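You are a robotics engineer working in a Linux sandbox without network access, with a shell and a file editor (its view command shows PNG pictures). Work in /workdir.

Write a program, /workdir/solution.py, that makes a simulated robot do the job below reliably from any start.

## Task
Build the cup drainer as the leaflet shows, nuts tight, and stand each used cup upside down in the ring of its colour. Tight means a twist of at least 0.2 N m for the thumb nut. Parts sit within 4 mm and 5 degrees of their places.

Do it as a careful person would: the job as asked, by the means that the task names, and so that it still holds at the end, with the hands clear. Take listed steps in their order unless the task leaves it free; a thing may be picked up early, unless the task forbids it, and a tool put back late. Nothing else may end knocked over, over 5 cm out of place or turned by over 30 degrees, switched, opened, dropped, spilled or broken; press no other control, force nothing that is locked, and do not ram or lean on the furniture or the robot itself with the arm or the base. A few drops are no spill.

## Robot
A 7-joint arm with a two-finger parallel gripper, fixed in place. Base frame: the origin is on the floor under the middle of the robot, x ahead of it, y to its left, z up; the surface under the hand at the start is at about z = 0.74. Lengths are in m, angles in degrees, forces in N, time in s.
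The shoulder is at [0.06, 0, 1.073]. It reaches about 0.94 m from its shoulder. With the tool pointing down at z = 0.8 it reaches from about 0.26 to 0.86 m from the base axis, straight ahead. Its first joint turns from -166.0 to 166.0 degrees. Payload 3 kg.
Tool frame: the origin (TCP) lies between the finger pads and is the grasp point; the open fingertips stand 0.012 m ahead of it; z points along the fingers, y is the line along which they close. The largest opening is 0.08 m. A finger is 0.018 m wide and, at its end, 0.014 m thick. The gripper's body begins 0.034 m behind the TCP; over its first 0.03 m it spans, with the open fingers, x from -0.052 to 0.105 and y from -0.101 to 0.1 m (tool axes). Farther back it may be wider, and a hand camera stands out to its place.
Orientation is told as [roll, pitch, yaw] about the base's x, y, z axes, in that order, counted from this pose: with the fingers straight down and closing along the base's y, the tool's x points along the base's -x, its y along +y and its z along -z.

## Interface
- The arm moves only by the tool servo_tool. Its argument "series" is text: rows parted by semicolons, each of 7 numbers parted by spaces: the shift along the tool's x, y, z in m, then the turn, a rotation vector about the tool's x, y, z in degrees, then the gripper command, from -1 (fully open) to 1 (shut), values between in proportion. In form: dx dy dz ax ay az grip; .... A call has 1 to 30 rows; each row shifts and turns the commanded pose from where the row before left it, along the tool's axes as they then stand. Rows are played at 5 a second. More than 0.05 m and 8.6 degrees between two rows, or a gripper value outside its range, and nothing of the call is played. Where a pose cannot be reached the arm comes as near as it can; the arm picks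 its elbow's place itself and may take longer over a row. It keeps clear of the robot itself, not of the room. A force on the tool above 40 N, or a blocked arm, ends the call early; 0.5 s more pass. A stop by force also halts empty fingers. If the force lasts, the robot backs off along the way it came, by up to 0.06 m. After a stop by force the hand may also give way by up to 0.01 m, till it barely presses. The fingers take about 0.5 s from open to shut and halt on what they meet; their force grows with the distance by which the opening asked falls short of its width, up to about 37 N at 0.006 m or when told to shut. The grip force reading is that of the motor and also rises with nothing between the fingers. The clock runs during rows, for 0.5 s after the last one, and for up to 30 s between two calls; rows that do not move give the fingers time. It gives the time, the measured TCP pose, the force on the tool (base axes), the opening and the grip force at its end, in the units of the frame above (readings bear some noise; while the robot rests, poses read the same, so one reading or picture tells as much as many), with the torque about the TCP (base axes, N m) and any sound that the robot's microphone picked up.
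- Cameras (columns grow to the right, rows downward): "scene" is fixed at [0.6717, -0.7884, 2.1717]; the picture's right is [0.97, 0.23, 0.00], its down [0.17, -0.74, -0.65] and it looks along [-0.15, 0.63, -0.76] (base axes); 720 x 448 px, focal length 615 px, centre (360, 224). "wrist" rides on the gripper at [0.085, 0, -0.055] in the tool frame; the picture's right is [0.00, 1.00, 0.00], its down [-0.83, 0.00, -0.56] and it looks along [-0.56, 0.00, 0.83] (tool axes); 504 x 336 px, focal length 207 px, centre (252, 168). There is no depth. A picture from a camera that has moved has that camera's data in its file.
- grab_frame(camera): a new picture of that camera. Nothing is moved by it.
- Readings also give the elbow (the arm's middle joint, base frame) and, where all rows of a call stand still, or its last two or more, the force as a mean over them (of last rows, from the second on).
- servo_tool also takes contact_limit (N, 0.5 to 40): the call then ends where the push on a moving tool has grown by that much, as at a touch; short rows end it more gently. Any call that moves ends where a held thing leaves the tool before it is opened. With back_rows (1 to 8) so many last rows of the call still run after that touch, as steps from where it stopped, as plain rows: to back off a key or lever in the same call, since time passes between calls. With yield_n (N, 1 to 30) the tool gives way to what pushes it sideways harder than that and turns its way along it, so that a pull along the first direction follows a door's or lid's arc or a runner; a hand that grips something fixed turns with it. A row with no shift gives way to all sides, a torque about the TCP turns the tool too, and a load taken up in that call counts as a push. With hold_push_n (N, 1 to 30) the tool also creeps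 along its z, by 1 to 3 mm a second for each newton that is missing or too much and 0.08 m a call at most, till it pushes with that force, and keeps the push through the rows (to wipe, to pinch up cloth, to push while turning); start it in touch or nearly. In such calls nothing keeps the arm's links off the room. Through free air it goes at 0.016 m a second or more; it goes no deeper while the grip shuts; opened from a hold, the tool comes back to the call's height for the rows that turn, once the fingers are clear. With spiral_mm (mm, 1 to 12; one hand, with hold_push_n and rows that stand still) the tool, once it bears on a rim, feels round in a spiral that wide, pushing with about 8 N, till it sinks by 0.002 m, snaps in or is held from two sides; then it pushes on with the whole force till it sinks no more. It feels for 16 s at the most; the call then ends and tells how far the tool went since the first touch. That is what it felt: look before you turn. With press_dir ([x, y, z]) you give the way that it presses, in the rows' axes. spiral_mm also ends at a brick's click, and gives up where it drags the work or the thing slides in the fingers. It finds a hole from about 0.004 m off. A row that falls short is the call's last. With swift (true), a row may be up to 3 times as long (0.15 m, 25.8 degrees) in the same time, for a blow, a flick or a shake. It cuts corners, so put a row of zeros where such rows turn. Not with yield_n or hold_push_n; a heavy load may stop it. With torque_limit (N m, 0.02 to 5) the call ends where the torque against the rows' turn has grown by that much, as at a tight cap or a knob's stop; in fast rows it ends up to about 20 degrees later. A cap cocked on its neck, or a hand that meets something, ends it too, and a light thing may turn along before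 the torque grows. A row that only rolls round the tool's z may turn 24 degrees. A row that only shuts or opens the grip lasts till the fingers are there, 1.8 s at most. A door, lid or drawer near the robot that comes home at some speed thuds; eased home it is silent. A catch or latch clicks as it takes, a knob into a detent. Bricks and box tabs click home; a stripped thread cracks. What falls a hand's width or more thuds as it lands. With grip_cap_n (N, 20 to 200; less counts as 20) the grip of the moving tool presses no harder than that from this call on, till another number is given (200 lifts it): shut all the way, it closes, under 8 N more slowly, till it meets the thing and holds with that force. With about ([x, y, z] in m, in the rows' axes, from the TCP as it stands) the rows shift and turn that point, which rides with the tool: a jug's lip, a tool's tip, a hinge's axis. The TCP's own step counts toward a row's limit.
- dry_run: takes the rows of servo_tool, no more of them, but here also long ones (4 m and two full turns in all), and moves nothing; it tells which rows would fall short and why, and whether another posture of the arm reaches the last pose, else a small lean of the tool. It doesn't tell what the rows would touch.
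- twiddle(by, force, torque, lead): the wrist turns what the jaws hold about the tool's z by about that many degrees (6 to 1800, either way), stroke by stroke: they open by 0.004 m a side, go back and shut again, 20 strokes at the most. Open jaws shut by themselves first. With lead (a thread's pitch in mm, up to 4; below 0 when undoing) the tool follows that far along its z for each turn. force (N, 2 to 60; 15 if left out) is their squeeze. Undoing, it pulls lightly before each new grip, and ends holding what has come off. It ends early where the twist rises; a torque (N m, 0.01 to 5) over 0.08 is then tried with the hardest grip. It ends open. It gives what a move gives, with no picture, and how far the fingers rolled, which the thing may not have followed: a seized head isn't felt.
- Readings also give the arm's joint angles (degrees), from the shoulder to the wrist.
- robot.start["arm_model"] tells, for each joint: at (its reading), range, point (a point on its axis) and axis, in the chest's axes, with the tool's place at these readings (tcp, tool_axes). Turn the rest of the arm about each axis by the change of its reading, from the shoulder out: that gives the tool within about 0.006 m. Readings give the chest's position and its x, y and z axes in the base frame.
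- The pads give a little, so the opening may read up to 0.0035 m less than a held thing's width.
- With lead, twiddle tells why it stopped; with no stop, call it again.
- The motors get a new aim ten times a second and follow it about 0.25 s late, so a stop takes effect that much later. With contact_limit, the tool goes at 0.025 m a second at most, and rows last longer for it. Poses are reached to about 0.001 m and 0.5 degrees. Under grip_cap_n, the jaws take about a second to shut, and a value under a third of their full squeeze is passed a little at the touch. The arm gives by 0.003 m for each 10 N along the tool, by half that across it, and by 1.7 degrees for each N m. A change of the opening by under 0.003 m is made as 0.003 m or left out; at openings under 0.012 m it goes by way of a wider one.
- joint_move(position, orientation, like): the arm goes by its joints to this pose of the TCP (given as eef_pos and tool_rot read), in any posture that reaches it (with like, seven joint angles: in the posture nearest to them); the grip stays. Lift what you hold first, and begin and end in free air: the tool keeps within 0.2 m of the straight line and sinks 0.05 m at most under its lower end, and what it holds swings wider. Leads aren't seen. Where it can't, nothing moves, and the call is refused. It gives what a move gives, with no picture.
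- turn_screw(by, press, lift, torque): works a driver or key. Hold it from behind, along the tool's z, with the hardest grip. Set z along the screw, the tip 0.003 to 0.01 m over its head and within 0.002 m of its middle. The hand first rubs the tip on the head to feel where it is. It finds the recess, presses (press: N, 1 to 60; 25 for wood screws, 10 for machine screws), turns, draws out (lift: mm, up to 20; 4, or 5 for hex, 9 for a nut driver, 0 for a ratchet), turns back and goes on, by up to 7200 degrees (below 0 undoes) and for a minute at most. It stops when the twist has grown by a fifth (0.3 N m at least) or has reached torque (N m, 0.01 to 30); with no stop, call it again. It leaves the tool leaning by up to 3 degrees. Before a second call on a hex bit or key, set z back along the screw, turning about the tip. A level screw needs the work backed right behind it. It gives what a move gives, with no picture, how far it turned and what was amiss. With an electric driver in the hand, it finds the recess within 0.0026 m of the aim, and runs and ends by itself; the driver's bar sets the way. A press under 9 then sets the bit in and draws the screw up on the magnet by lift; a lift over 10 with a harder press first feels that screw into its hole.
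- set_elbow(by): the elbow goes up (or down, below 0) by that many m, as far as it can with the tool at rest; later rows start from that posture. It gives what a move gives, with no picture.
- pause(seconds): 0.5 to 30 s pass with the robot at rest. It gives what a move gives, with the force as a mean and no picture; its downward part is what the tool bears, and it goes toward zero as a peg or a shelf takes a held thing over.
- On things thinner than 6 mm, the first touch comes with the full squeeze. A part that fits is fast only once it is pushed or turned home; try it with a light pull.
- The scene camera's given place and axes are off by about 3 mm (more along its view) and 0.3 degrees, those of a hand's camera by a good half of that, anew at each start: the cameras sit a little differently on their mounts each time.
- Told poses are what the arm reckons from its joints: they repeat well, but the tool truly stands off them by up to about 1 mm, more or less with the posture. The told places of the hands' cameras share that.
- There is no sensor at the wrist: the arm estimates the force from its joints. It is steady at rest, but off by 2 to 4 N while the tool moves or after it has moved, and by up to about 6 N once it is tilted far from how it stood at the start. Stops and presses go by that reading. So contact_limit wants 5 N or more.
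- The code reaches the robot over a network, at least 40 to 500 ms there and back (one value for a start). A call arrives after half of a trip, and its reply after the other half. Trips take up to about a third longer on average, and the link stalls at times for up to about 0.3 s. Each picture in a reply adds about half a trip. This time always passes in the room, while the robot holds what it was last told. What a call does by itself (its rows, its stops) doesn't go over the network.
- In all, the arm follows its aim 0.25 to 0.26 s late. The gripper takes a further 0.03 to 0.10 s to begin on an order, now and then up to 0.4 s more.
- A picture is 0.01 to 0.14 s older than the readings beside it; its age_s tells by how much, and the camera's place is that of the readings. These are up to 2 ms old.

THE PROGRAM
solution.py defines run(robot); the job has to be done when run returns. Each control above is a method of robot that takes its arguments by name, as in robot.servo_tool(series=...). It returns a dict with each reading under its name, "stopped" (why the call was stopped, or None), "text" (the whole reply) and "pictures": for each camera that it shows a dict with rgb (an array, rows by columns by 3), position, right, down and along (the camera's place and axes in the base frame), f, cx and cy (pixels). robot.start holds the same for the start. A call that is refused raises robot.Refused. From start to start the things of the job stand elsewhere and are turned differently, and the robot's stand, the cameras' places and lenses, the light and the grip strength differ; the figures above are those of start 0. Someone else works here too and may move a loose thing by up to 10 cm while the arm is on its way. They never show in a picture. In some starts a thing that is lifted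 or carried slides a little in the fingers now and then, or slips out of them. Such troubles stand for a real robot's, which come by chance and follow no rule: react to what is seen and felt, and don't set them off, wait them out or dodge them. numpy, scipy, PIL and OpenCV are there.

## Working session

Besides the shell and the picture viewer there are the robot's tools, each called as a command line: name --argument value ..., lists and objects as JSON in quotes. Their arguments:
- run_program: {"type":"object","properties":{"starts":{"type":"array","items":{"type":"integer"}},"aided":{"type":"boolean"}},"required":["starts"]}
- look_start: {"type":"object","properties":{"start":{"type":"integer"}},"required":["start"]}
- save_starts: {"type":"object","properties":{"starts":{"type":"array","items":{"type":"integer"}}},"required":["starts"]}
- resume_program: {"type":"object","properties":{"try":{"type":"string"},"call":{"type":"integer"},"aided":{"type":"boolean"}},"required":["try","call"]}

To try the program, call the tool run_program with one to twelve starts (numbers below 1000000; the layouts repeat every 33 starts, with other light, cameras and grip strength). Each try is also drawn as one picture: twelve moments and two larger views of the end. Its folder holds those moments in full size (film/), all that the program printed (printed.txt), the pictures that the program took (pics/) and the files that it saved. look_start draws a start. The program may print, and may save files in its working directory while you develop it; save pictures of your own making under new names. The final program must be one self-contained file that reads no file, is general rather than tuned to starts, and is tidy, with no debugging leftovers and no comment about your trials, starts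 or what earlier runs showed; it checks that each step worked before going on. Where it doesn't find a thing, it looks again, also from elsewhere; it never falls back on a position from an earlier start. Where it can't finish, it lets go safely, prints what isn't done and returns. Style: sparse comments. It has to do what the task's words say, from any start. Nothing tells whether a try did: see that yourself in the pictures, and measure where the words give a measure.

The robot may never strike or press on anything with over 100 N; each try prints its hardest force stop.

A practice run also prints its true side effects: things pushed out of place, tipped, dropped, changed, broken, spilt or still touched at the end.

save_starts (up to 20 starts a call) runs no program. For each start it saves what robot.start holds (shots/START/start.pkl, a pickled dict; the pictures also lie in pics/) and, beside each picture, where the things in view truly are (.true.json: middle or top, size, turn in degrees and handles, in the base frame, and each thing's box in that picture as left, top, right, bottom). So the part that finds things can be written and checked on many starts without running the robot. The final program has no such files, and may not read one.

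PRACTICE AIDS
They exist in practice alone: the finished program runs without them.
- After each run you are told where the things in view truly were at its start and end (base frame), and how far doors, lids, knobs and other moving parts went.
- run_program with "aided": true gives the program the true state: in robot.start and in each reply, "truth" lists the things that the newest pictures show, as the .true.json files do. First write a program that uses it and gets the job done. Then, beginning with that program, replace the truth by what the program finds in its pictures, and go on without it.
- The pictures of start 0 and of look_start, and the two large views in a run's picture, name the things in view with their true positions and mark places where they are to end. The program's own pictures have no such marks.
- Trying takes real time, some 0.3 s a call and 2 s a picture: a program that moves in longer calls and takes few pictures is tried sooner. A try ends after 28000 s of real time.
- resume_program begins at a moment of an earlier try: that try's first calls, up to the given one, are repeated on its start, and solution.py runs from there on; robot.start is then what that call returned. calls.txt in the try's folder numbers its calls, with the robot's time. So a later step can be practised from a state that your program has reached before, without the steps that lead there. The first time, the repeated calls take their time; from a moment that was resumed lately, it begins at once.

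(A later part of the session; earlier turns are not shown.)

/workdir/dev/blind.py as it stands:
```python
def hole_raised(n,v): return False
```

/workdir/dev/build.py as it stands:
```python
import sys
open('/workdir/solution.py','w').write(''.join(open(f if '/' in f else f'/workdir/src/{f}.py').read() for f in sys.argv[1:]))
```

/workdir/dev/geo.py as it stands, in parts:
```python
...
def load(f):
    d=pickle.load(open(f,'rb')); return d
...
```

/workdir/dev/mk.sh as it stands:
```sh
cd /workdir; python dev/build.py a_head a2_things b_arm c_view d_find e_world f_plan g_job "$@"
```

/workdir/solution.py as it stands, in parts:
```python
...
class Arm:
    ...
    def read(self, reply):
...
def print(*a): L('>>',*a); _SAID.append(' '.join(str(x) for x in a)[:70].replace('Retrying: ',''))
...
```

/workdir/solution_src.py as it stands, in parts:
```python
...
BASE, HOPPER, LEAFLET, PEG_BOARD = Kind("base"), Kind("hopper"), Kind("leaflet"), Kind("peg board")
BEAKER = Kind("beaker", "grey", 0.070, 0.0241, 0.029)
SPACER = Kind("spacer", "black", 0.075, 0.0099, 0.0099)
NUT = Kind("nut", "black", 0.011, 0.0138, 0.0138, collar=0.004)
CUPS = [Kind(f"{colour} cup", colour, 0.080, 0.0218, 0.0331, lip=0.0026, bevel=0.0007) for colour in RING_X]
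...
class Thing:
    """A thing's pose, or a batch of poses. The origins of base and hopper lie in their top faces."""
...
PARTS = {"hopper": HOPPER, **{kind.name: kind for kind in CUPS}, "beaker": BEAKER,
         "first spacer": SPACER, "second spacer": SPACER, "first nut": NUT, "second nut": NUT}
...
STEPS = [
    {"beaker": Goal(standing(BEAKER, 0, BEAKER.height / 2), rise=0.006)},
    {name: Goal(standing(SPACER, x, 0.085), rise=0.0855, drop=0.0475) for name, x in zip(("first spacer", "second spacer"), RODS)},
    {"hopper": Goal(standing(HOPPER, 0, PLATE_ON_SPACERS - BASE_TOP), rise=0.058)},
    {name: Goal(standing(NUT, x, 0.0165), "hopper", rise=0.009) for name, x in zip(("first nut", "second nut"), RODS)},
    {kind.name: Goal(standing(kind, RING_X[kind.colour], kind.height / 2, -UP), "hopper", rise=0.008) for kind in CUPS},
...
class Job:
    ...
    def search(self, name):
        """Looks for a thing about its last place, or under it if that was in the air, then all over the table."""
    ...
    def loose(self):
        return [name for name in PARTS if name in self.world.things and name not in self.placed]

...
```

resume_program --try "057_start127" --call 264

```text
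start 127: the program crashed; ended at 353 s after 0 calls; force stops 0; side effects: none; picture: runs/058_start127/film.png
truly, at the start (base frame, m): catch beaker middle [0.582, 0.192, 0.775], turned -148.0 degrees; drain hopper middle [0.432, 0.475, 0.765], turned 134.0 degrees; spacer tube middle [0.733, 0.375, 0.777], turned 127.0 degrees; spacer tube middle [0.586, 0.524, 0.777], turned -48.0 degrees; used orange cup middle [0.28, 0.697, 0.78], turned -51.0 degrees; used teal cup middle [0.523, 0.649, 0.78], turned -79.0 degrees; used green cup middle [0.204, 0.591, 0.78], turned -178.0 degrees; thumb nut middle [0.544, 0.279, 0.747], turned -37.0 degrees; thumb nut middle [0.703, 0.295, 0.749], turned 149.0 degrees
truly, at the end (base frame, m): catch beaker middle [0.48, 0.537, 0.795], turned -151.0 degrees; drain hopper middle [0.481, 0.537, 0.86], turned -45.0 degrees; spacer tube middle [0.581, 0.437, 0.797], turned 72.0 degrees; spacer tube middle [0.381, 0.638, 0.797], turned -101.0 degrees; used orange cup middle [0.28, 0.697, 0.78], turned -51.0 degrees; used teal cup middle [0.523, 0.649, 0.78], turned -79.0 degrees; used green cup middle [0.204, 0.591, 0.78], turned -178.0 degrees; thumb nut middle [0.544, 0.279, 0.747], turned -37.0 degrees; thumb nut middle [0.676, 0.263, 0.749], turned -92.0 degrees; drainer leaflet middle [0.729, 0.709, 0.873], turned -53.0 degrees; peg board middle [0.665, 0.403, 0.753], turned -45.0 degrees
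truly, parts that move: red mailer left inner wall turns from 90 (shut) to 0 (open) degrees: -0 at the start, -0 to -0 on the way, 0 at the end; red mailer left wall top turns from 90 (shut) to 0 (open) degrees: -0 at the start, -0 to -0 on the way, -0 at the end; red mailer left front ear turns from 90 (shut) to 0 (open) degrees: -0 at the start, -0 to -0 on the way, -0 at the end; red mailer left outer wall turns from 90 (shut) to 0 (open) degrees: 0 at the start, 0 to 0 on the way, 0 at the end; red mailer left back ear turns from 90 (shut) to 0 (open) degrees: 0 at the start, 0 to 0 on the way, 0 at the end; red mailer front wall turns from 90 (shut) to 0 (open) degrees: -0 at the start, -0 to -0 on the way, 0 at the end; red mailer left lid wing turns from 90 (shut) to 0 (open) degrees: 0 at the start, 0 to 0 on the way, 0 at the end; red mailer right front ear turns from 90 (shut) to 0 (open) degrees: -0 at the start, -0 to -0 on the way, -0 at the end
Traceback (most recent call last):
  File "solution.py", line 1946, in run
    pickle.dump({'pic':dict(P['scene']),'truth':robot.start.get('truth')},open('scene.pkl','wb'))
                            ~^^^^^^^^^
KeyError: 'scene'
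```

```bash
cd /workdir; cat > dev/resume.py <<'E'
_run2=run
def run(robot):
    s=dict(robot.start); s.update({k:v for k,v in robot.pause(seconds=0.5).items() if k!='pictures'}); s['pictures']=robot.grab_frame(camera='scene')['pictures']
    robot.start=s
    _run2(robot)
E
sh dev/mk.sh dev/log.py dev/blind.py dev/resume.py
```

```text
(no output)
```

resume_program --try "057_start127" --call 264

```text
start 127: the program ran to its end; ended at 1023 s after 438 calls; force stops 0; side effects: none; picture: runs/059_start127/film.png
truly, at the start (base frame, m): catch beaker middle [0.582, 0.192, 0.775], turned -148.0 degrees; drain hopper middle [0.432, 0.475, 0.765], turned 134.0 degrees; spacer tube middle [0.733, 0.375, 0.777], turned 127.0 degrees; spacer tube middle [0.586, 0.524, 0.777], turned -48.0 degrees; used orange cup middle [0.28, 0.697, 0.78], turned -51.0 degrees; used teal cup middle [0.523, 0.649, 0.78], turned -79.0 degrees; used green cup middle [0.204, 0.591, 0.78], turned -178.0 degrees; thumb nut middle [0.544, 0.279, 0.747], turned -37.0 degrees; thumb nut middle [0.703, 0.295, 0.749], turned 149.0 degrees
truly, at the end (base frame, m): catch beaker middle [0.48, 0.537, 0.795], turned -151.0 degrees; drain hopper middle [0.481, 0.537, 0.86], turned -45.0 degrees; spacer tube middle [0.581, 0.437, 0.797], turned 72.0 degrees; spacer tube middle [0.381, 0.638, 0.797], turned -101.0 degrees; used orange cup middle [0.28, 0.697, 0.78], turned -51.0 degrees; used teal cup middle [0.523, 0.649, 0.78], turned -79.0 degrees; used green cup middle [0.204, 0.591, 0.78], turned -178.0 degrees; thumb nut middle [0.544, 0.279, 0.747], turned -37.0 degrees; thumb nut middle [0.676, 0.263, 0.749], turned -92.0 degrees; peg board middle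 [0.665, 0.403, 0.753], turned -45.0 degrees; drainer leaflet middle [0.729, 0.709, 0.873], turned -53.0 degrees; red mailer left inner wall middle [0.738, 0.274, 0.741], turned to 0.0 degrees (shut 90.0, open 0.0)
truly, parts that move: red mailer left inner wall turns from 90 (shut) to 0 (open) degrees: 0 at the start, 0 to 0 on the way, 0 at the end; red mailer left wall top turns from 90 (shut) to 0 (open) degrees: -0 at the start, -0 to -0 on the way, -0 at the end; red mailer left front ear turns from 90 (shut) to 0 (open) degrees: -0 at the start, -0 to -0 on the way, -0 at the end; red mailer left outer wall turns from 90 (shut) to 0 (open) degrees: 0 at the start, 0 to 0 on the way, 0 at the end; red mailer left back ear turns from 90 (shut) to 0 (open) degrees: 0 at the start, 0 to 0 on the way, 0 at the end; red mailer back wall turns from 90 (shut) to 0 (open) degrees: -0 at the start, -0 to -0 on the way, -0 at the end; red mailer front wall turns from 90 (shut) to 0 (open) degrees: 0 at the start, 0 to 0 on the way, 0 at the end; red mailer right front ear turns from 90 (shut) to 0 (open) degrees: -0 at the start, -0 to -0 on the way, -0 at the end
the beaker was not found x12 | Not done: beaker, first spacer, second spacer, hopper, first nut, seco x1
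```

```bash
cd /workdir; cat > dev/mkresume.py <<'E'
import pickle,sys,numpy as np
d=pickle.load(open(sys.argv[1],'rb')); placed=sys.argv[2].split(',')
st={'things':{n:(t['kind'],t['centre'].tolist(),t['axes'].tolist()) for n,t in d['things'].items()},'table':d['table'].tolist(),'mount':d['mount'].tolist()}
open('/workdir/dev/resume.py','w').write(f'''
_ST={st!r}
_run2=run
def _survey(s):
    K={{k.name:k for k in [BASE,HOPPER,LEAFLET,PEG_BOARD,BEAKER,SPACER,NUT]+CUPS}}
    s.world.things={{n:Thing(K[k],np.array(c),np.array(a)) for n,(k,c,a) in _ST['things'].items()}}; s.world.table=np.array(_ST['table']); s.mount[:]=_ST['mount']
    s.views={{n:[] for n in PARTS}}
    s.placed={{n:g for st in STEPS for n,g in st.items() if n in {placed!r}}}
    for n in s.loose():
        if 'nut' in n: s.search(n)
Job.survey=_survey
def run(robot):
    s=dict(robot.start); s.update({{k:v for k,v in robot.pause(seconds=0.5).items() if k!='pictures'}}); s['pictures']=robot.grab_frame(camera='scene')['pictures']
    robot.start=s
    _run2(robot)
''')
E
python dev/mkresume.py runs/057_start127/v060.pkl "beaker,first spacer,second spacer,hopper"; sh dev/mk.sh dev/log.py dev/blind.py dev/resume.py
```

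```text
(no output)
```

resume_program --try "057_start127" --call 264

```text
start 127: the program ran to its end; ended at 1478 s after 615 calls; force stops 0; side effects: none; picture: runs/060_start127/film.png
truly, at the start (base frame, m): catch beaker middle [0.582, 0.192, 0.775], turned -148.0 degrees; drain hopper middle [0.432, 0.475, 0.765], turned 134.0 degrees; spacer tube middle [0.733, 0.375, 0.777], turned 127.0 degrees; spacer tube middle [0.586, 0.524, 0.777], turned -48.0 degrees; used orange cup middle [0.28, 0.697, 0.78], turned -51.0 degrees; used teal cup middle [0.523, 0.649, 0.78], turned -79.0 degrees; used green cup middle [0.204, 0.591, 0.78], turned -178.0 degrees; thumb nut middle [0.544, 0.279, 0.747], turned -37.0 degrees; thumb nut middle [0.703, 0.295, 0.749], turned 149.0 degrees
truly, at the end (base frame, m): catch beaker middle [0.48, 0.537, 0.795], turned -151.0 degrees; drain hopper middle [0.48, 0.537, 0.86], turned -45.0 degrees; spacer tube middle [0.581, 0.437, 0.797], turned 72.0 degrees; spacer tube middle [0.381, 0.638, 0.797], turned -100.0 degrees; used orange cup middle [0.422, 0.596, 0.917], turned 159.0 degrees; used teal cup middle [0.48, 0.538, 0.917], turned -150.0 degrees; used green cup middle [0.538, 0.479, 0.917], turned 53.0 degrees; thumb nut middle [0.38, 0.638, 0.884], turned 9.0 degrees; thumb nut middle [0.581, 0.437, 0.884], turned 44.0 degrees; drainer leaflet middle [0.729, 0.709, 0.873], turned -53.0 degrees; peg board middle [0.665, 0.403, 0.753], turned -45.0 degrees
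truly, parts that move: red mailer left inner wall turns from 90 (shut) to 0 (open) degrees: 0 at the start, 0 to 0.3 on the way, 0.2 at the end; red mailer left front ear turns from 90 (shut) to 0 (open) degrees: -0 at the start, -0 to -0 on the way, 0 at the end; red mailer left wall top turns from 90 (shut) to 0 (open) degrees: -0 at the start, -0.2 to 0.1 on the way, -0.2 at the end; red mailer left outer wall turns from 90 (shut) to 0 (open) degrees: 0 at the start, -0.1 to 0.2 on the way, -0 at the end; red mailer front wall turns from 90 (shut) to 0 (open) degrees: 0 at the start, 0 to 0 on the way, 0 at the end; red mailer left back ear turns from 90 (shut) to 0 (open) degrees: 0 at the start, 0 to 0 on the way, 0 at the end; red mailer back wall turns from 90 (shut) to 0 (open) degrees: -0 at the start, -0.1 to -0 on the way, -0 at the end; red mailer right front ear turns from 90 (shut) to 0 (open) degrees: -0 at the start, -0 to -0 on the way, 0 at the end
the second nut is upside down x1 | The drainer is built and the cups stand in their rings. x1
```

```bash
cd /workdir; grep -v "^  watch\|sighted" runs/060_start127/log.txt | head -60 | cut -c1-170
```

```text
[c0 v0 t0 cpu0] SEARCH first nut
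 find second nut False  
 find first nut True 0.94/3.0 a0.94 -
[c13 v3 t370 cpu2] SEARCH second nut
 find second nut False  
 find second nut True 0.87/7.3 a0.89 -
[c53 v14 t419 cpu11] FETCH second nut 
[c53 v14 t419 cpu12] take [0. 0. 9.] lean-0.0 side0.0 yaw70 tilt-0 roll0 cost0.1 q [ 23  48   0  96   0  36 -47]
  hold v17 0.66/0.6 a0.80 [0.1 0.5 8.7] lean-1.7 side0.1 w 0.0275 37.8 -
[c67 v17 t440 cpu13] put hopper [0.142 0.    0.016] tilt0
  hold v18 0.77/0.6 a0.70 [0.1 0.5 8.7] lean-1.7 side0.1 w 0.0275 38.2 -
>> Retrying: the second nut is upside down
  hold v19 0.71/0.6 a0.72 [0.1 0.5 8.7] lean178.3 side-0.1 w 0.0275 38.3 -
[c77 v19 t450 cpu25] put base [ 0.36  -0.04  -0.015] tilt180
  hold v20 0.75/0.6 a0.79 [0.1 0.5 8.7] lean178.3 side-0.1 w 0.0275 37.4 -
  lower True [0.2 0.2 3.1] yaw20 tilt-2 roll-0
  left v21 0.88/1.0 a0.89 off [0.9 0.3 0.1] -
[c90 v21 t475 cpu27] FETCH second nut 
[c90 v21 t475 cpu43] take [ 0.  0. 12.] lean-155.0 side0.0 yaw120 tilt25 roll0 cost0.7 q [  12   56    6   81   24   53 -121]
  hold v24 0.45/0.5 a0.57 [ 0.1  0.  11.4] lean-154.9 side0.0 w 0.0273 38.0 -
[c104 v24 t507 cpu58] put base [ 0.36  -0.04  -0.005] tilt105
  hold v25 0.70/0.6 a0.75 [-0.2  0.4 10.5] lean-157.5 side0.0 w 0.0273 38.6 -
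  lower True [ 0.1 -0.2  3.3] yaw-60 tilt-52 roll-0
[c118 v26 t537 cpu59] SEARCH second nut
 find second nut True 0.62/3.0 a0.86 -
  left v29 0.57/1.0 a0.85 off [8.1 0.7 1.8] -
[c130 v29 t552 cpu62] FETCH second nut 
[c130 v29 t552 cpu76] take [0. 0. 5.] lean50.0 side0.0 yaw119 tilt-40 roll-1 cost1.7 q [ 37  57 -10  81 -41  54 -59]
  hold v32 0.67/0.5 a0.67 [ 1.1 -0.1  4.8] lean49.7 side0.0 w 0.0273 38.3 -
[c143 v32 t580 cpu91] put hopper [0.142 0.    0.016] tilt0
  hold v33 0.65/0.5 a0.69 [ 1.1 -0.1  4.8] lean49.7 side0.0 w 0.0273 37.7 -
  STOP servo_tool stopped in row 5: it sank and bears again, or is held from two sides; the commanded pose is now the measured one
  spiral 607.9 [0.5837, 0.4348, 0.8972]
  TEXT servo_tool the tool went since the first touch: [0.0, 0.0, 0.0]
  lower True [ 1.1  0.4 -0.3] yaw135 tilt50 roll0
  left v34 0.62/1.0 a0.81 off [ 0.4 -0.1 -0.1] -
[c157 v34 t613 cpu92] tighten second nut
  twiddle 720.0 5 [0.5815, 0.4366, 0.8983] [0.1, 0.1, -45.1] [-0.08, -0.22, -0.09]
  twiddle 720.0 5 [0.5813, 0.437, 0.8985] [-0.5, -0.2, -45.1] [-0.12, 0.0, -0.17]
  twiddle 720.0 5 [0.5815, 0.4371, 0.8985] [-0.1, -0.5, -45.1] [-0.2, -0.13, -0.05]
  STOP twiddle the twist at the wrist rose to the torque asked for
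  twiddle 11.0 2 [0.5813, 0.4375, 0.9014] [0.0, -0.5, 109.4] [-0.04, -0.16, -0.02]
  STOP servo_tool stopped in row 3: the torque grew by the amount asked; the commanded pose is now the measured one
 tightened [0.5811 0.4367 0.8865] -
[c187 v35 t787 cpu93] FETCH first nut 
[c187 v35 t787 cpu94] take [0. 0. 9.] lean-0.0 side0.0 yaw60 tilt-0 roll-0 cost0.2 q [ 30  34   0 123   0  23 -30]
  hold v38 0.74/0.6 a0.76 [ 0.2 -0.   8.1] lean-0.0 side0.0 w 0.027 37.9 -
[c201 v38 t803 cpu95] put hopper [-0.142  0.     0.016] tilt0
  hold v39 0.75/0.6 a0.68 [ 0.2 -0.   8.1] lean-0.0 side0.0 w 0.027 37.6 -
  lower True [-0.1  0.8 -0.1] yaw135 tilt0 roll0
  left v40 0.87/1.0 a0.90 off [-0.2  0.2  0. ] -
[c213 v40 t815 cpu95] tighten first nut
  twiddle 720.0 5 [0.38, 0.6383, 0.8984] [0.5, 0.1, -45.0] [-0.07, -0.02, -0.13]
  twiddle 720.0 5 [0.3809, 0.6376, 0.8992] [0.0, 0.6, -45.5] [0.16, -0.15, -0.2]
  twiddle 720.0 7 [0.3811, 0.6378, 0.8976] [-0.1, 0.2, -5.4] [0.06, 0.08, -0.06]
  STOP twiddle the twist at the wrist rose to the torque asked for
  twiddle 29.0 2 [0.3804, 0.6384, 0.9004] [0.0, -0.2, 97.5] [-0.22, -0.16, -0.21]
  STOP servo_tool stopped in row 5: the torque grew by the amount asked; the commanded pose is now the measured one
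 tightened [0.3804 0.6374 0.8864] -
[c243 v41 t1001 cpu96] inspect
```

```bash
cd /workdir; sh dev/mk.sh; cat src/c_view.py src/d_find.py; python - <<'E'
import ast,re,collections
s=open('/workdir/solution.py').read(); t=ast.parse(s)
defs=set()
for n in ast.walk(t):
    if isinstance(n,(ast.FunctionDef,ast.ClassDef)): defs.add(n.name)
    if isinstance(n,ast.Name) and isinstance(n.ctx,ast.Store): defs.add(n.id)
    if isinstance(n,ast.Attribute) and isinstance(n.ctx,ast.Store): defs.add(n.attr)
    if isinstance(n,ast.alias): defs.add(n.asname or n.name)
    if isinstance(n,ast.arg): defs.add(n.arg)
used=collections.Counter()
for n in ast.walk(t):
    if isinstance(n,ast.Name) and isinstance(n.ctx,ast.Load): used[n.id]+=1
    if isinstance(n,ast.Attribute) and isinstance(n.ctx,ast.Load): used[n.attr]+=1
print('unused',sorted(d for d in defs if not used[d]))
print(len(s.split('\n')),max(map(len,s.split('\n'))))
E
```

```text
# ---------------------------------------------------------------- pictures

def ramp(x, zero, one):
    return np.clip((x - zero) / (one - zero), 0, 1)


def colour_maps(rgb):
    """How well each pixel fits each material, with the table's green as the reference."""
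    light = np.log(cv2.GaussianBlur(rgb, (0, 0), 0.6) + 4)
    chroma = light[..., [0, 2]] - light[..., [1]]
    green, level = np.array([-0.19, -0.2]), np.log(140)
    for reach in (0.16, 0.12, 0.08):
        near = norm(chroma[::3, ::3] - green) < reach
        if near.mean() > 0.02:
            green, level = np.median(chroma[::3, ::3][near], 0), np.median(light[::3, ::3, 1][near])
    red, blue = np.moveaxis(chroma - green - [0.17, 0.16], -1, 0)
    bright, tint = light.max(2) - level, np.hypot(red, blue)
    maps = {
        "table": ramp(np.hypot(red + 0.17, blue + 0.16), 0.13, 0.07) * ramp(bright, -1.0, -0.7),
        "black": ramp(bright, -0.35, -0.65) * ramp(tint, 0.36, 0.2)
        * np.maximum(ramp(red + blue, -0.3, -0.16), ramp(bright, -0.8, -1.1)),
        "grey": ramp(tint, 0.15, 0.07) * ramp(bright, -0.85, -0.55),
        "white": ramp(tint, 0.2, 0.1) * ramp(bright, -0.25, 0.1),
        "wood": ramp(red, 0.04, 0.12) * ramp(red, 0.62, 0.45) * ramp(blue, -0.1, -0.2) * ramp(bright, -0.8, -0.5),
        "red": ramp(red, 0.4, 0.6) * ramp(blue + 0.2 * red, -0.05, 0.05),
        "orange": ramp(red, 0.3, 0.55) * ramp(blue + 0.2 * red, 0, -0.12),
        "teal": ramp(red - blue, -0.12, -0.35) * ramp(red, -0.15, -0.3),
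        "green": ramp(blue - red, -0.08, -0.22) * ramp(blue, -0.22, -0.36) * ramp(red, 0.05, -0.08),
    }
    return {name: m.astype(np.float32) for name, m in maps.items()}


class View:
    """A picture with its camera; mount is the correction of the camera's told pose."""

    def __init__(self, picture, mount):
        rgb = np.asarray(picture["rgb"], np.float32)
        self.rgb = cv2.GaussianBlur(rgb, (0, 0), 0.7)
        self.f, self.middle = picture["f"], np.array([picture["cx"], picture["cy"]]) - 0.5
        self.told_at = np.array(picture["position"])
        left, _, right = np.linalg.svd(np.array([picture[k] for k in ("right", "down", "along")]).T)
        self.told_axes = left @ right
        self.mount = mount
        self.scale = np.ones(2)
        self.open = np.zeros(self.rgb.shape[:2], np.float32)
        self.open[2:-2, 2:-2] = 1
        self.maps = colour_maps(rgb)

    @property
    def at(self):
        return self.told_at + self.told_axes @ self.mount[:3]

    @property
    def axes(self):
        return self.told_axes @ Rotation.from_rotvec(self.mount[3:]).as_matrix()

    def pixels(self, points):
        local = (points - self.at) @ self.axes
        depth = local[..., 2:]
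        return np.where(depth > 0.01, self.middle + self.f * self.scale * local[..., :2] / np.maximum(depth, 0.01), -1e4)

    @staticmethod
    def sample(image, pixels):
        return map_coordinates(image, [pixels[..., 1], pixels[..., 0]], order=1)

    def colour(self, name, points):
        return self.sample(self.maps[name], self.pixels(points))

    def without(self, colour, things):
        """The view with the colour blotted out where these round things account for it."""
        view = copy(self)
        view.maps = {**self.maps, colour: self.maps[colour].copy()}
        for thing in things:
            pixels = self.pixels(outline(thing, self.at, 8)[0])
            if np.abs(pixels).max() < 2000:
                cv2.fillConvexPoly(view.maps[colour], cv2.convexHull(np.rint(pixels).astype(np.int32)), 0)
        return view


class HandView(View):
    """The hand camera's picture, placed by the tool's pose and with the fingers left out."""

    def __init__(self, picture, mount, p, R, width):
        super().__init__(picture, mount)
        self.told_at = p + R @ CAMERA_AT
        for side in (-1, 1):
            for spans in (([-0.011, 0.011], [-0.001, 0.016], [0.012, -0.008]), ([-0.013, 0.013], [0.004, 0.03], [-0.006, -0.05])):
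                x, y, z = grid(*spans)
                corners = self.pixels(p + np.stack([x, side * (y + width / 2), z], 1) @ R.T)
                cv2.fillConvexPoly(self.open, cv2.convexHull(np.rint(corners).astype(np.int32)), 0)
        self.maps = {name: m * self.open for name, m in self.maps.items()}

    def narrowed(self, share):
        """The view as it applies to a thing that the fingers squeeze to this share of its width."""
        view = copy(self)
        view.scale = np.array([min(share, 1), 1])
        return view


# ---------------------------------------------------------------- finding flat things by their colour patterns

def border(half_x, half_y, z):
    return np.vstack([patch(np.linspace(-half_x, half_x, 11), [-half_y, half_y], z),
                      patch([-half_x, half_x], np.linspace(-half_y, half_y, 7)[1:-1], z)])


def on_leaflet(xs, heights):
    x, s = grid(xs, heights)
    return x[:, None] * X + s[:, None] * LEAFLET_SLOPE


# Rows of colour, weight and the local points at which the colour is looked for.
PATTERNS = {
    BASE: [("wood", 0.5, border(0.158, 0.043, 0)), ("wood", -0.7, border(0.175, 0.06, -0.01)),
           ("wood", 0.5, patch([-0.12, -0.08, -0.045, 0.045, 0.08, 0.12], [-0.012, 0.012], 0)),
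           ("white", 0.5, circle(0.006 * UP, 0.028, 12)), ("wood", -0.3, circle(0.006 * UP, 0.028, 12))],
    HOPPER: [*((colour, 0.4, circle([x, 0, 0.007], 0.039, 16)) for colour, x in RING_X.items()),
             ("grey", 0.3, patch([-0.154, -0.13, 0.13, 0.154], [-0.018, 0.018], 0)),
             ("grey", 0.3, np.vstack([circle([x, 0, 0], 0.024, 6) for x in RING_X.values()]))],
    PEG_BOARD: [("wood", 1.0, border(0.09, 0.02, 0.01)), ("wood", -1.0, border(0.102, 0.032, 0.005))],
    LEAFLET: [("white", 0.5, on_leaflet(np.linspace(-0.2, 0.2, 15), [0.007])),
              ("white", -0.5, patch(np.linspace(-0.2, 0.2, 15), [-0.007], 0)),
              ("white", 0.5, on_leaflet([-0.204, 0.204], np.linspace(0.01, 0.1, 4))),
              ("white", -0.5, on_leaflet([-0.218, 0.218], np.linspace(0.01, 0.1, 4))),
              ("table", -1.0, on_leaflet(np.linspace(-0.2, 0.2, 5), [0.03, 0.1, 0.2]))],
}


def flat(kind, poses, roll):
    """Things from rows of x, y, z and yaw, whose x is level."""
    return Thing(kind, poses[..., :3], turn(UP, poses[..., 3]) @ turn(X, roll))


def faces(things, view):
    """Of the hopper, only the top side is known."""
    return (things.kind is not HOPPER) | (angle(view.at - things.centre, things.axis) < 82)


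def pattern_match(things, view):
    """The pattern's points, each one's share, and what each adds to the fit."""
    rows = PATTERNS[things.kind]
    total = sum(max(weight, 0) for _, weight, _ in rows)
    points = [local @ np.swapaxes(things.axes, -1, -2) + things.centre[..., None, :] for _, _, local in rows]
    weights = np.concatenate([np.full(len(local), weight / len(local) / total) for _, weight, local in rows])
    colours = np.concatenate([view.colour(row[0], at) for row, at in zip(rows, points)], -1)
    return np.concatenate(points, -2), np.maximum(weights, 0), weights * colours * faces(things, view)[..., None]


def best_flat(kind, views, points, yaws, roll=0):
    """The pose about the given points that fits the kind's pattern best."""
    if not len(points):
        return None
    index, yaw = grid(np.arange(len(points)), yaws)
    poses = np.column_stack([points[index], yaw])
    offsets = [0, -1, 1, -2, 2]
    steps = np.stack(grid(offsets, offsets, [0], offsets), 1) * [0.006, 0.006, 0, 2.5]
    for scale in (1, 0.6, 0.35, 0.2, 0):
        scores = sum(pattern_match(flat(kind, poses, roll), view)[2].sum(-1) for view in views)
        best = poses[np.argmax(scores)]
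        poses = best + scale * steps
    return flat(kind, best, roll)


def showing(colour, views, z, share):
    """Points at a height, within the arm's range, whose surroundings show the colour."""
    cells = np.arange(-1.15, 1.15, 0.012)
    points = patch(cells, cells, z)
    seen = [cv2.blur(view.colour(colour, points).reshape(len(cells), -1), (5, 5)).ravel() for view in views]
    return points[(np.sort(seen, 0)[-2:].mean(0) > share) & (np.abs(norm(points[:, :2]) - 0.66) < 0.48)]


# ---------------------------------------------------------------- finding round things by their outlines

def outline(things, eye, n):
    """Points and tangents on the foot's arc, the top's arc and the two sides, and each point's share."""
    kind, axis, centre = things.kind, things.axis[..., None, :], things.centre[..., None, :]
    along = dot(eye - centre, axis)
    aside = eye - centre - along[..., None] * axis
    front = unit(aside)
    across = np.cross(axis, front)
    taper = (kind.top - kind.foot) / kind.height
    overhang = kind.lip * np.maximum(0, along / kind.height + 0.5)
    graze, bare = (np.arccos(np.clip((kind.radius(0) + taper * along + more) / (norm(aside) + 1e-9), -1, 1)) for more in (0, overhang))
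    t = (np.arange(n) + 0.5) / n * 2 - 1
    points, tangents, shares = [], [], []
    for end, radius in ((-1, kind.foot), (1, kind.top + kind.lip)):
        facing = end * along > kind.height / 2
        span = np.where(facing, np.pi - bare, bare)
        a = (np.pi * facing + span * t)[..., None]
        radial = np.cos(a) * front + np.sin(a) * across
        points.append(centre + end * (kind.height / 2 - kind.bevel) * axis + (radius - kind.bevel) * radial)
        tangents.append(np.cos(a) * across - np.sin(a) * front)
        shares.append(2 * span * radius + 0 * t)
    for side in (-1, 1):
        radial = np.cos(graze)[..., None] * front + side * np.sin(graze)[..., None] * across
        z = 0.45 * kind.height * t[:, None]
        points.append(centre + z * axis + (kind.radius(z) - kind.bevel) * radial)
        tangents.append(unit(axis + taper * radial) + 0 * z)
        shares.append(kind.height * np.sin(bare) * norm(aside) / norm(eye - centre) + 0 * t)
    points, tangents, shares = np.concatenate(points, -2), np.concatenate(tangents, -2), np.concatenate(shares, -1)
    normals = unit(np.cross(tangents, points - eye))
    outward = np.sign(dot(normals, points - centre))[..., None]
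    return points + kind.bevel * outward * normals, outward * tangents, shares / shares.sum(-1, keepdims=True)


def outline_match(things, view, slack=0.0):
    """The outline's points, each one's share, and what each adds by the colour just inside and not outside."""
    kind = things.kind
    points, tangents, shares = outline(things, view.at, 6)
    rays = points - view.at
    step = np.maximum(1.8 * norm(rays) / view.f, slack)[..., None]
    outward = unit(np.cross(tangents, rays))
    inside = view.colour(kind.colour, points - (step + 2 * kind.lip) * outward)
    if kind.lip:
        inside[..., 6:12] = np.maximum(inside[..., 6:12], 0.8 * view.colour("white", (points - step * outward)[..., 6:12, :]))
    return points, shares, shares * (inside - view.colour(kind.colour, points + step * outward))


def match(things, view, slack=0.0):
    return pattern_match(things, view) if things.kind in PATTERNS else outline_match(things, view, slack)


def in_sight(thing, points, view, solids):
    return (view.sample(view.open, view.pixels(points)) > 0.99) & ~hidden(points, view.at, solids) & faces(thing, view)


def evidence(thing, views, solids, slack=0.0):
    """How well the views bear the pose out, from 0 to 1, and how many views' worth of the thing they show."""
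    fit = shown = 0.0
    for view in views:
        points, shares, fits = match(thing, view, slack)
        visible = in_sight(thing, points, view, solids)
        fit, shown = fit + max(0, dot(fits, visible)), shown + dot(shares, visible)
    return fit / (shown + 0.05), shown


def stances(rises):
    """Axes that stand upright, upside down, or lie all round with each of these upward parts."""
    lying = [np.sqrt(1 - rise ** 2) * heading(np.arange(0, 360, 20.0)) + rise * UP for rise in rises]
    return axes_about(np.vstack([UP, -UP, *lying]))


def trial_axes(kind):
    axes = stances([kind.lying_rise] + [0.7] * (kind is SPACER) + [-0.45] * (kind in CUPS))
    return axes[axes[..., 2] @ [0.01, 0.001, 1] > 0] if kind.foot == kind.top else axes


def blob(kind, view, points):
    """How much a patch of the kind's colour and size stands out at the points."""
    pixels, per_metre = view.pixels(points)[:, None], (view.f / norm(points - view.at))[:, None, None]
    inner, outer = (view.sample(view.maps[kind.colour], pixels + per_metre * circle(0 * UP, radius, n)[:, :2]).mean(1)
                    for radius, n in ((0.5 * min(kind.foot, kind.height), 4), (1.2 * np.hypot(kind.top, kind.height / 2), 8)))
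    return inner * (1 - 0.9 * outer)


def round_candidates(kind, views, points, count=4):
    """Well separated poses about the given centres whose outlines fit the colour best."""
    cover = sum(blob(kind, view, points) for view in views)
    order = np.argsort(-cover)[:800]
    points = points[order[cover[order] > 0.4]]
    axes = trial_axes(kind)
    which, turned = grid(np.arange(len(points)), np.arange(len(axes)))
    things = Thing(kind, points[which], axes[turned])
    things = things[things.centre[:, 2] - kind.depth(things.axis[:, 2]) > TABLE - 0.006]
    if not len(things.centre):
        return []
    scores = sum(np.maximum(0, outline_match(things, view, 0.3 * kind.foot)[2].sum(-1)) for view in views)
    scores *= np.where(things.tilt < 1, 1.2, 1.0)
    found = []
    while len(found) < count and scores.max() > 0.3:
        found.append(things[np.argmax(scores)])
        scores[(norm(things.centre - found[-1].centre) < 0.025) & (angle(things.axis, found[-1].axis) < 40)] = 0
    return found


# ---------------------------------------------------------------- fitting poses to colours and edges

SCATTER = np.vstack([np.zeros(6), np.random.default_rng(0).normal(size=(400, 6))])


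def freedom_of(shift, twist):
    return np.concatenate([np.broadcast_to(shift, 3), np.radians(np.broadcast_to(twist, 3))])


def changed(thing, change, frame):
    """The thing shifted along and turned about the frame's axes."""
    return Thing(thing.kind, thing.centre + change[..., :3] @ frame.T,
                 Rotation.from_rotvec(change[..., 3:] @ frame.T).as_matrix() @ thing.axes)


def align(thing, views, shift, twist, frame=np.eye(3)):
    """Searches about a pose for the one whose colours fit best."""
    for scale in (1, 0.7, 0.45, 0.3, 0.2):
        things = changed(thing, scale * SCATTER * freedom_of(shift, twist), frame)
        scores = np.mean([match(things, view, 0.4 * scale * np.max(shift))[2].sum(-1) for view in views], 0)
        thing = things[np.argmax(scores - 0.01 * scale * norm(SCATTER))]
    return thing


def wall_edge(x, radius, height, side, eye, n=30):
    """The outline of a ring's outer (side 1) or inner (-1) wall: its foot where it faces the eye, else its top."""
    points = circle(x * X, radius, n)
    outward = side * unit(points - x * X)
    return points + height * UP * (dot(outward, eye - points) < 0)[:, None], np.cross(outward, UP)


def straight_edge(a, b, n):
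    a, b = np.array(a), np.array(b)
    return a + np.linspace(0.06, 0.94, n)[:, None] * (b - a), np.tile(unit(b - a), (n, 1))


def edges(thing, eye):
    """Rows of the colour inside an edge (if it is known), its points and its tangents."""
    kind = thing.kind
    if kind is BASE:
        corners = patch([-0.165, 0.165], [-0.05, 0.05], 0)[[0, 1, 3, 2, 0]]
        local = [(None, *straight_edge(a, b, n)) for a, b, n in zip(corners, corners[1:], (10, 26, 10, 26))]
        local += [("white", *wall_edge(0, radius, 0.006, side, thing.local(eye))) for radius, side in ((0.0305, 1), (0.02525, -1))]
        for x in (-ROD_X, ROD_X):
            rod = Thing(Kind("rod", "", 0.05, 0.004, 0.004), np.array([x, 0, ROD_TOP - BASE_TOP - 0.026]), np.eye(3))
            local.append((None, *(a[16:] for a in outline(rod, thing.local(eye), 8)[:2])))
    elif kind is HOPPER:
        local = [(colour, *wall_edge(x, radius, 0.008, side, thing.local(eye)))
                 for colour, x in RING_X.items() for radius, side in ((0.04085, 1), (0.0373, -1))]
        for s in (-1, 1):
            local += [(None, *wall_edge(s * ROD_X, 0.00485, 0, -1, eye, 12)),
                      (None, *straight_edge([-0.124, s * 0.042, 0], [0.124, s * 0.042, 0], 16)),
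                      (None, *straight_edge([s * 0.16, -0.025, 0], [s * 0.16, 0.025, 0], 10)),
                      *((None, *straight_edge([s * 0.126, y, 0], [s * 0.16, y, 0], 6)) for y in (-0.025, 0.025))]
    else:
        points, tangents, shares = outline(thing, eye, 16)
        colours = [kind.colour, "white" if kind.lip else kind.colour, kind.colour, kind.colour]
        return [(colour, points[i:i + 16], tangents[i:i + 16])
                for colour, i in zip(colours, range(0, 64, 16)) if shares[i] > 0.004]
    return [(colour, thing.point(points), tangents @ thing.axes.T) for colour, points, tangents in local]


def trace_edge(view, colour, points, tangents, reach):
    """The pixels of the strongest edges across the expected ones, with their normals and weights."""
    pixels = view.pixels(points)
    normals = unit(view.pixels(points + 1e-4 * tangents) - pixels)[:, ::-1] * [1, -1]
    offsets = np.arange(-reach - 0.5, reach + 0.6, 0.25)
    probes = pixels[:, None] + offsets[:, None] * normals[:, None]
    profile = cv2.remap(view.rgb, probes.astype(np.float32), None, cv2.INTER_CUBIC)
    strength = norm(profile[:, 4:] - profile[:, :-4])
    probes, offsets = probes[:, 2:-2], offsets[2:-2]
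    merit = 1 - 0.3 * (offsets / reach) ** 2 + 0 * strength
    if colour:
        inner, outer = (view.sample(view.maps[colour], probes + d * normals[:, None]) for d in (-1.7, 1.7))
        merit = merit * (0.15 + np.clip(inner - outer, 0, 0.6))
    rows, best = np.arange(len(points)), np.argmax(strength * merit, 1)
    near = np.abs(np.arange(len(offsets)) - best[:, None]) <= 3
    peak = near * np.maximum(strength - 0.75 * strength[rows, best, None], 0) + 1e-9 * near
    found = pixels + (peak @ offsets / peak.sum(1))[:, None] * normals
    weights = ramp(strength[rows, best], 4, 12) * ramp(merit[rows, best], 0.1, 0.4)
    return found, normals, weights * (view.sample(view.open, found) > 0.99) * (np.abs(offsets[best]) < reach)


def trace(thing, view, solids, reach):
    """The thing's edge points, the pixels found for them with normals and weights, and which are in sight."""
    parts = [(points, *trace_edge(view, colour, points, tangents, reach)) for colour, points, tangents in edges(thing, view.at)]
    points, found, normals, weights = map(np.concatenate, zip(*parts))
    visible = in_sight(thing, points, view, solids)
    return points, found, normals, weights * visible, visible


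def agreement(thing, views, solids):
    """The share of the thing's visible edges that the views show where the pose has them."""
    hits = count = 0.0
    for view in views:
        points, found, normals, weights, visible = trace(thing, view, solids, 4)
        slack = 0.7 + 0.0006 * view.f / norm(points - view.at)
        hits += dot(np.sqrt(weights), np.exp(-(dot(view.pixels(points) - found, normals) / slack) ** 2 / 2))
        count += visible.sum()
    return hits / (count + 3)


def refine(thing, views, solids, shift, twist, frame=np.eye(3), reaches=(5, 2.5, 1.5, 1.5), mounts=()):
    """Fits a pose to the edges. shift and twist are its freedom along and about the frame's axes;
    the given camera mounts are corrected too, and a round thing's outline may seem swollen by blur."""
    freedom, mount_freedom = freedom_of(shift, twist), freedom_of(0.002, 0.23)
    swell = 0 if thing.kind in PATTERNS else 0.8

    def moved(x):
        for i, mount in enumerate(mounts, 1):
            mount[:] = x[6 * i:6 * i + 6] * mount_freedom
        return changed(thing, x[:6] * freedom, frame)

    def misfit(x):
        now = moved(x)
        errors = np.concatenate([weights * (dot(view.pixels(now.point(local)) - found, normals) + swell * x[-1]) / 0.5
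                                 for view, local, found, normals, weights in traces])
        return np.concatenate([0.5 * np.sign(errors) * np.sqrt(np.log1p(errors ** 2)), x])

    x = np.concatenate([np.zeros(6), *(mount / mount_freedom for mount in mounts), [0]])
    for reach in reaches:
        now, traces = moved(x), []
        for view in views:
            points, found, normals, weights, _ = trace(now, view, solids, reach)
            traces.append((view, now.local(points), found, normals, weights))
        x = least_squares(misfit, x, max_nfev=12, xtol=1e-3, ftol=1e-3).x
    return moved(x)
unused ['_', '__getitem__', 'run']
1874 141
```

```bash
cd /workdir; grep -c "open(\|pickle" solution.py; cp solution.py /tmp/solution_final_a.py; md5sum solution.py
```

```text
0
38299b6423cb39ab87a46f0a9188fd63  solution.py
```

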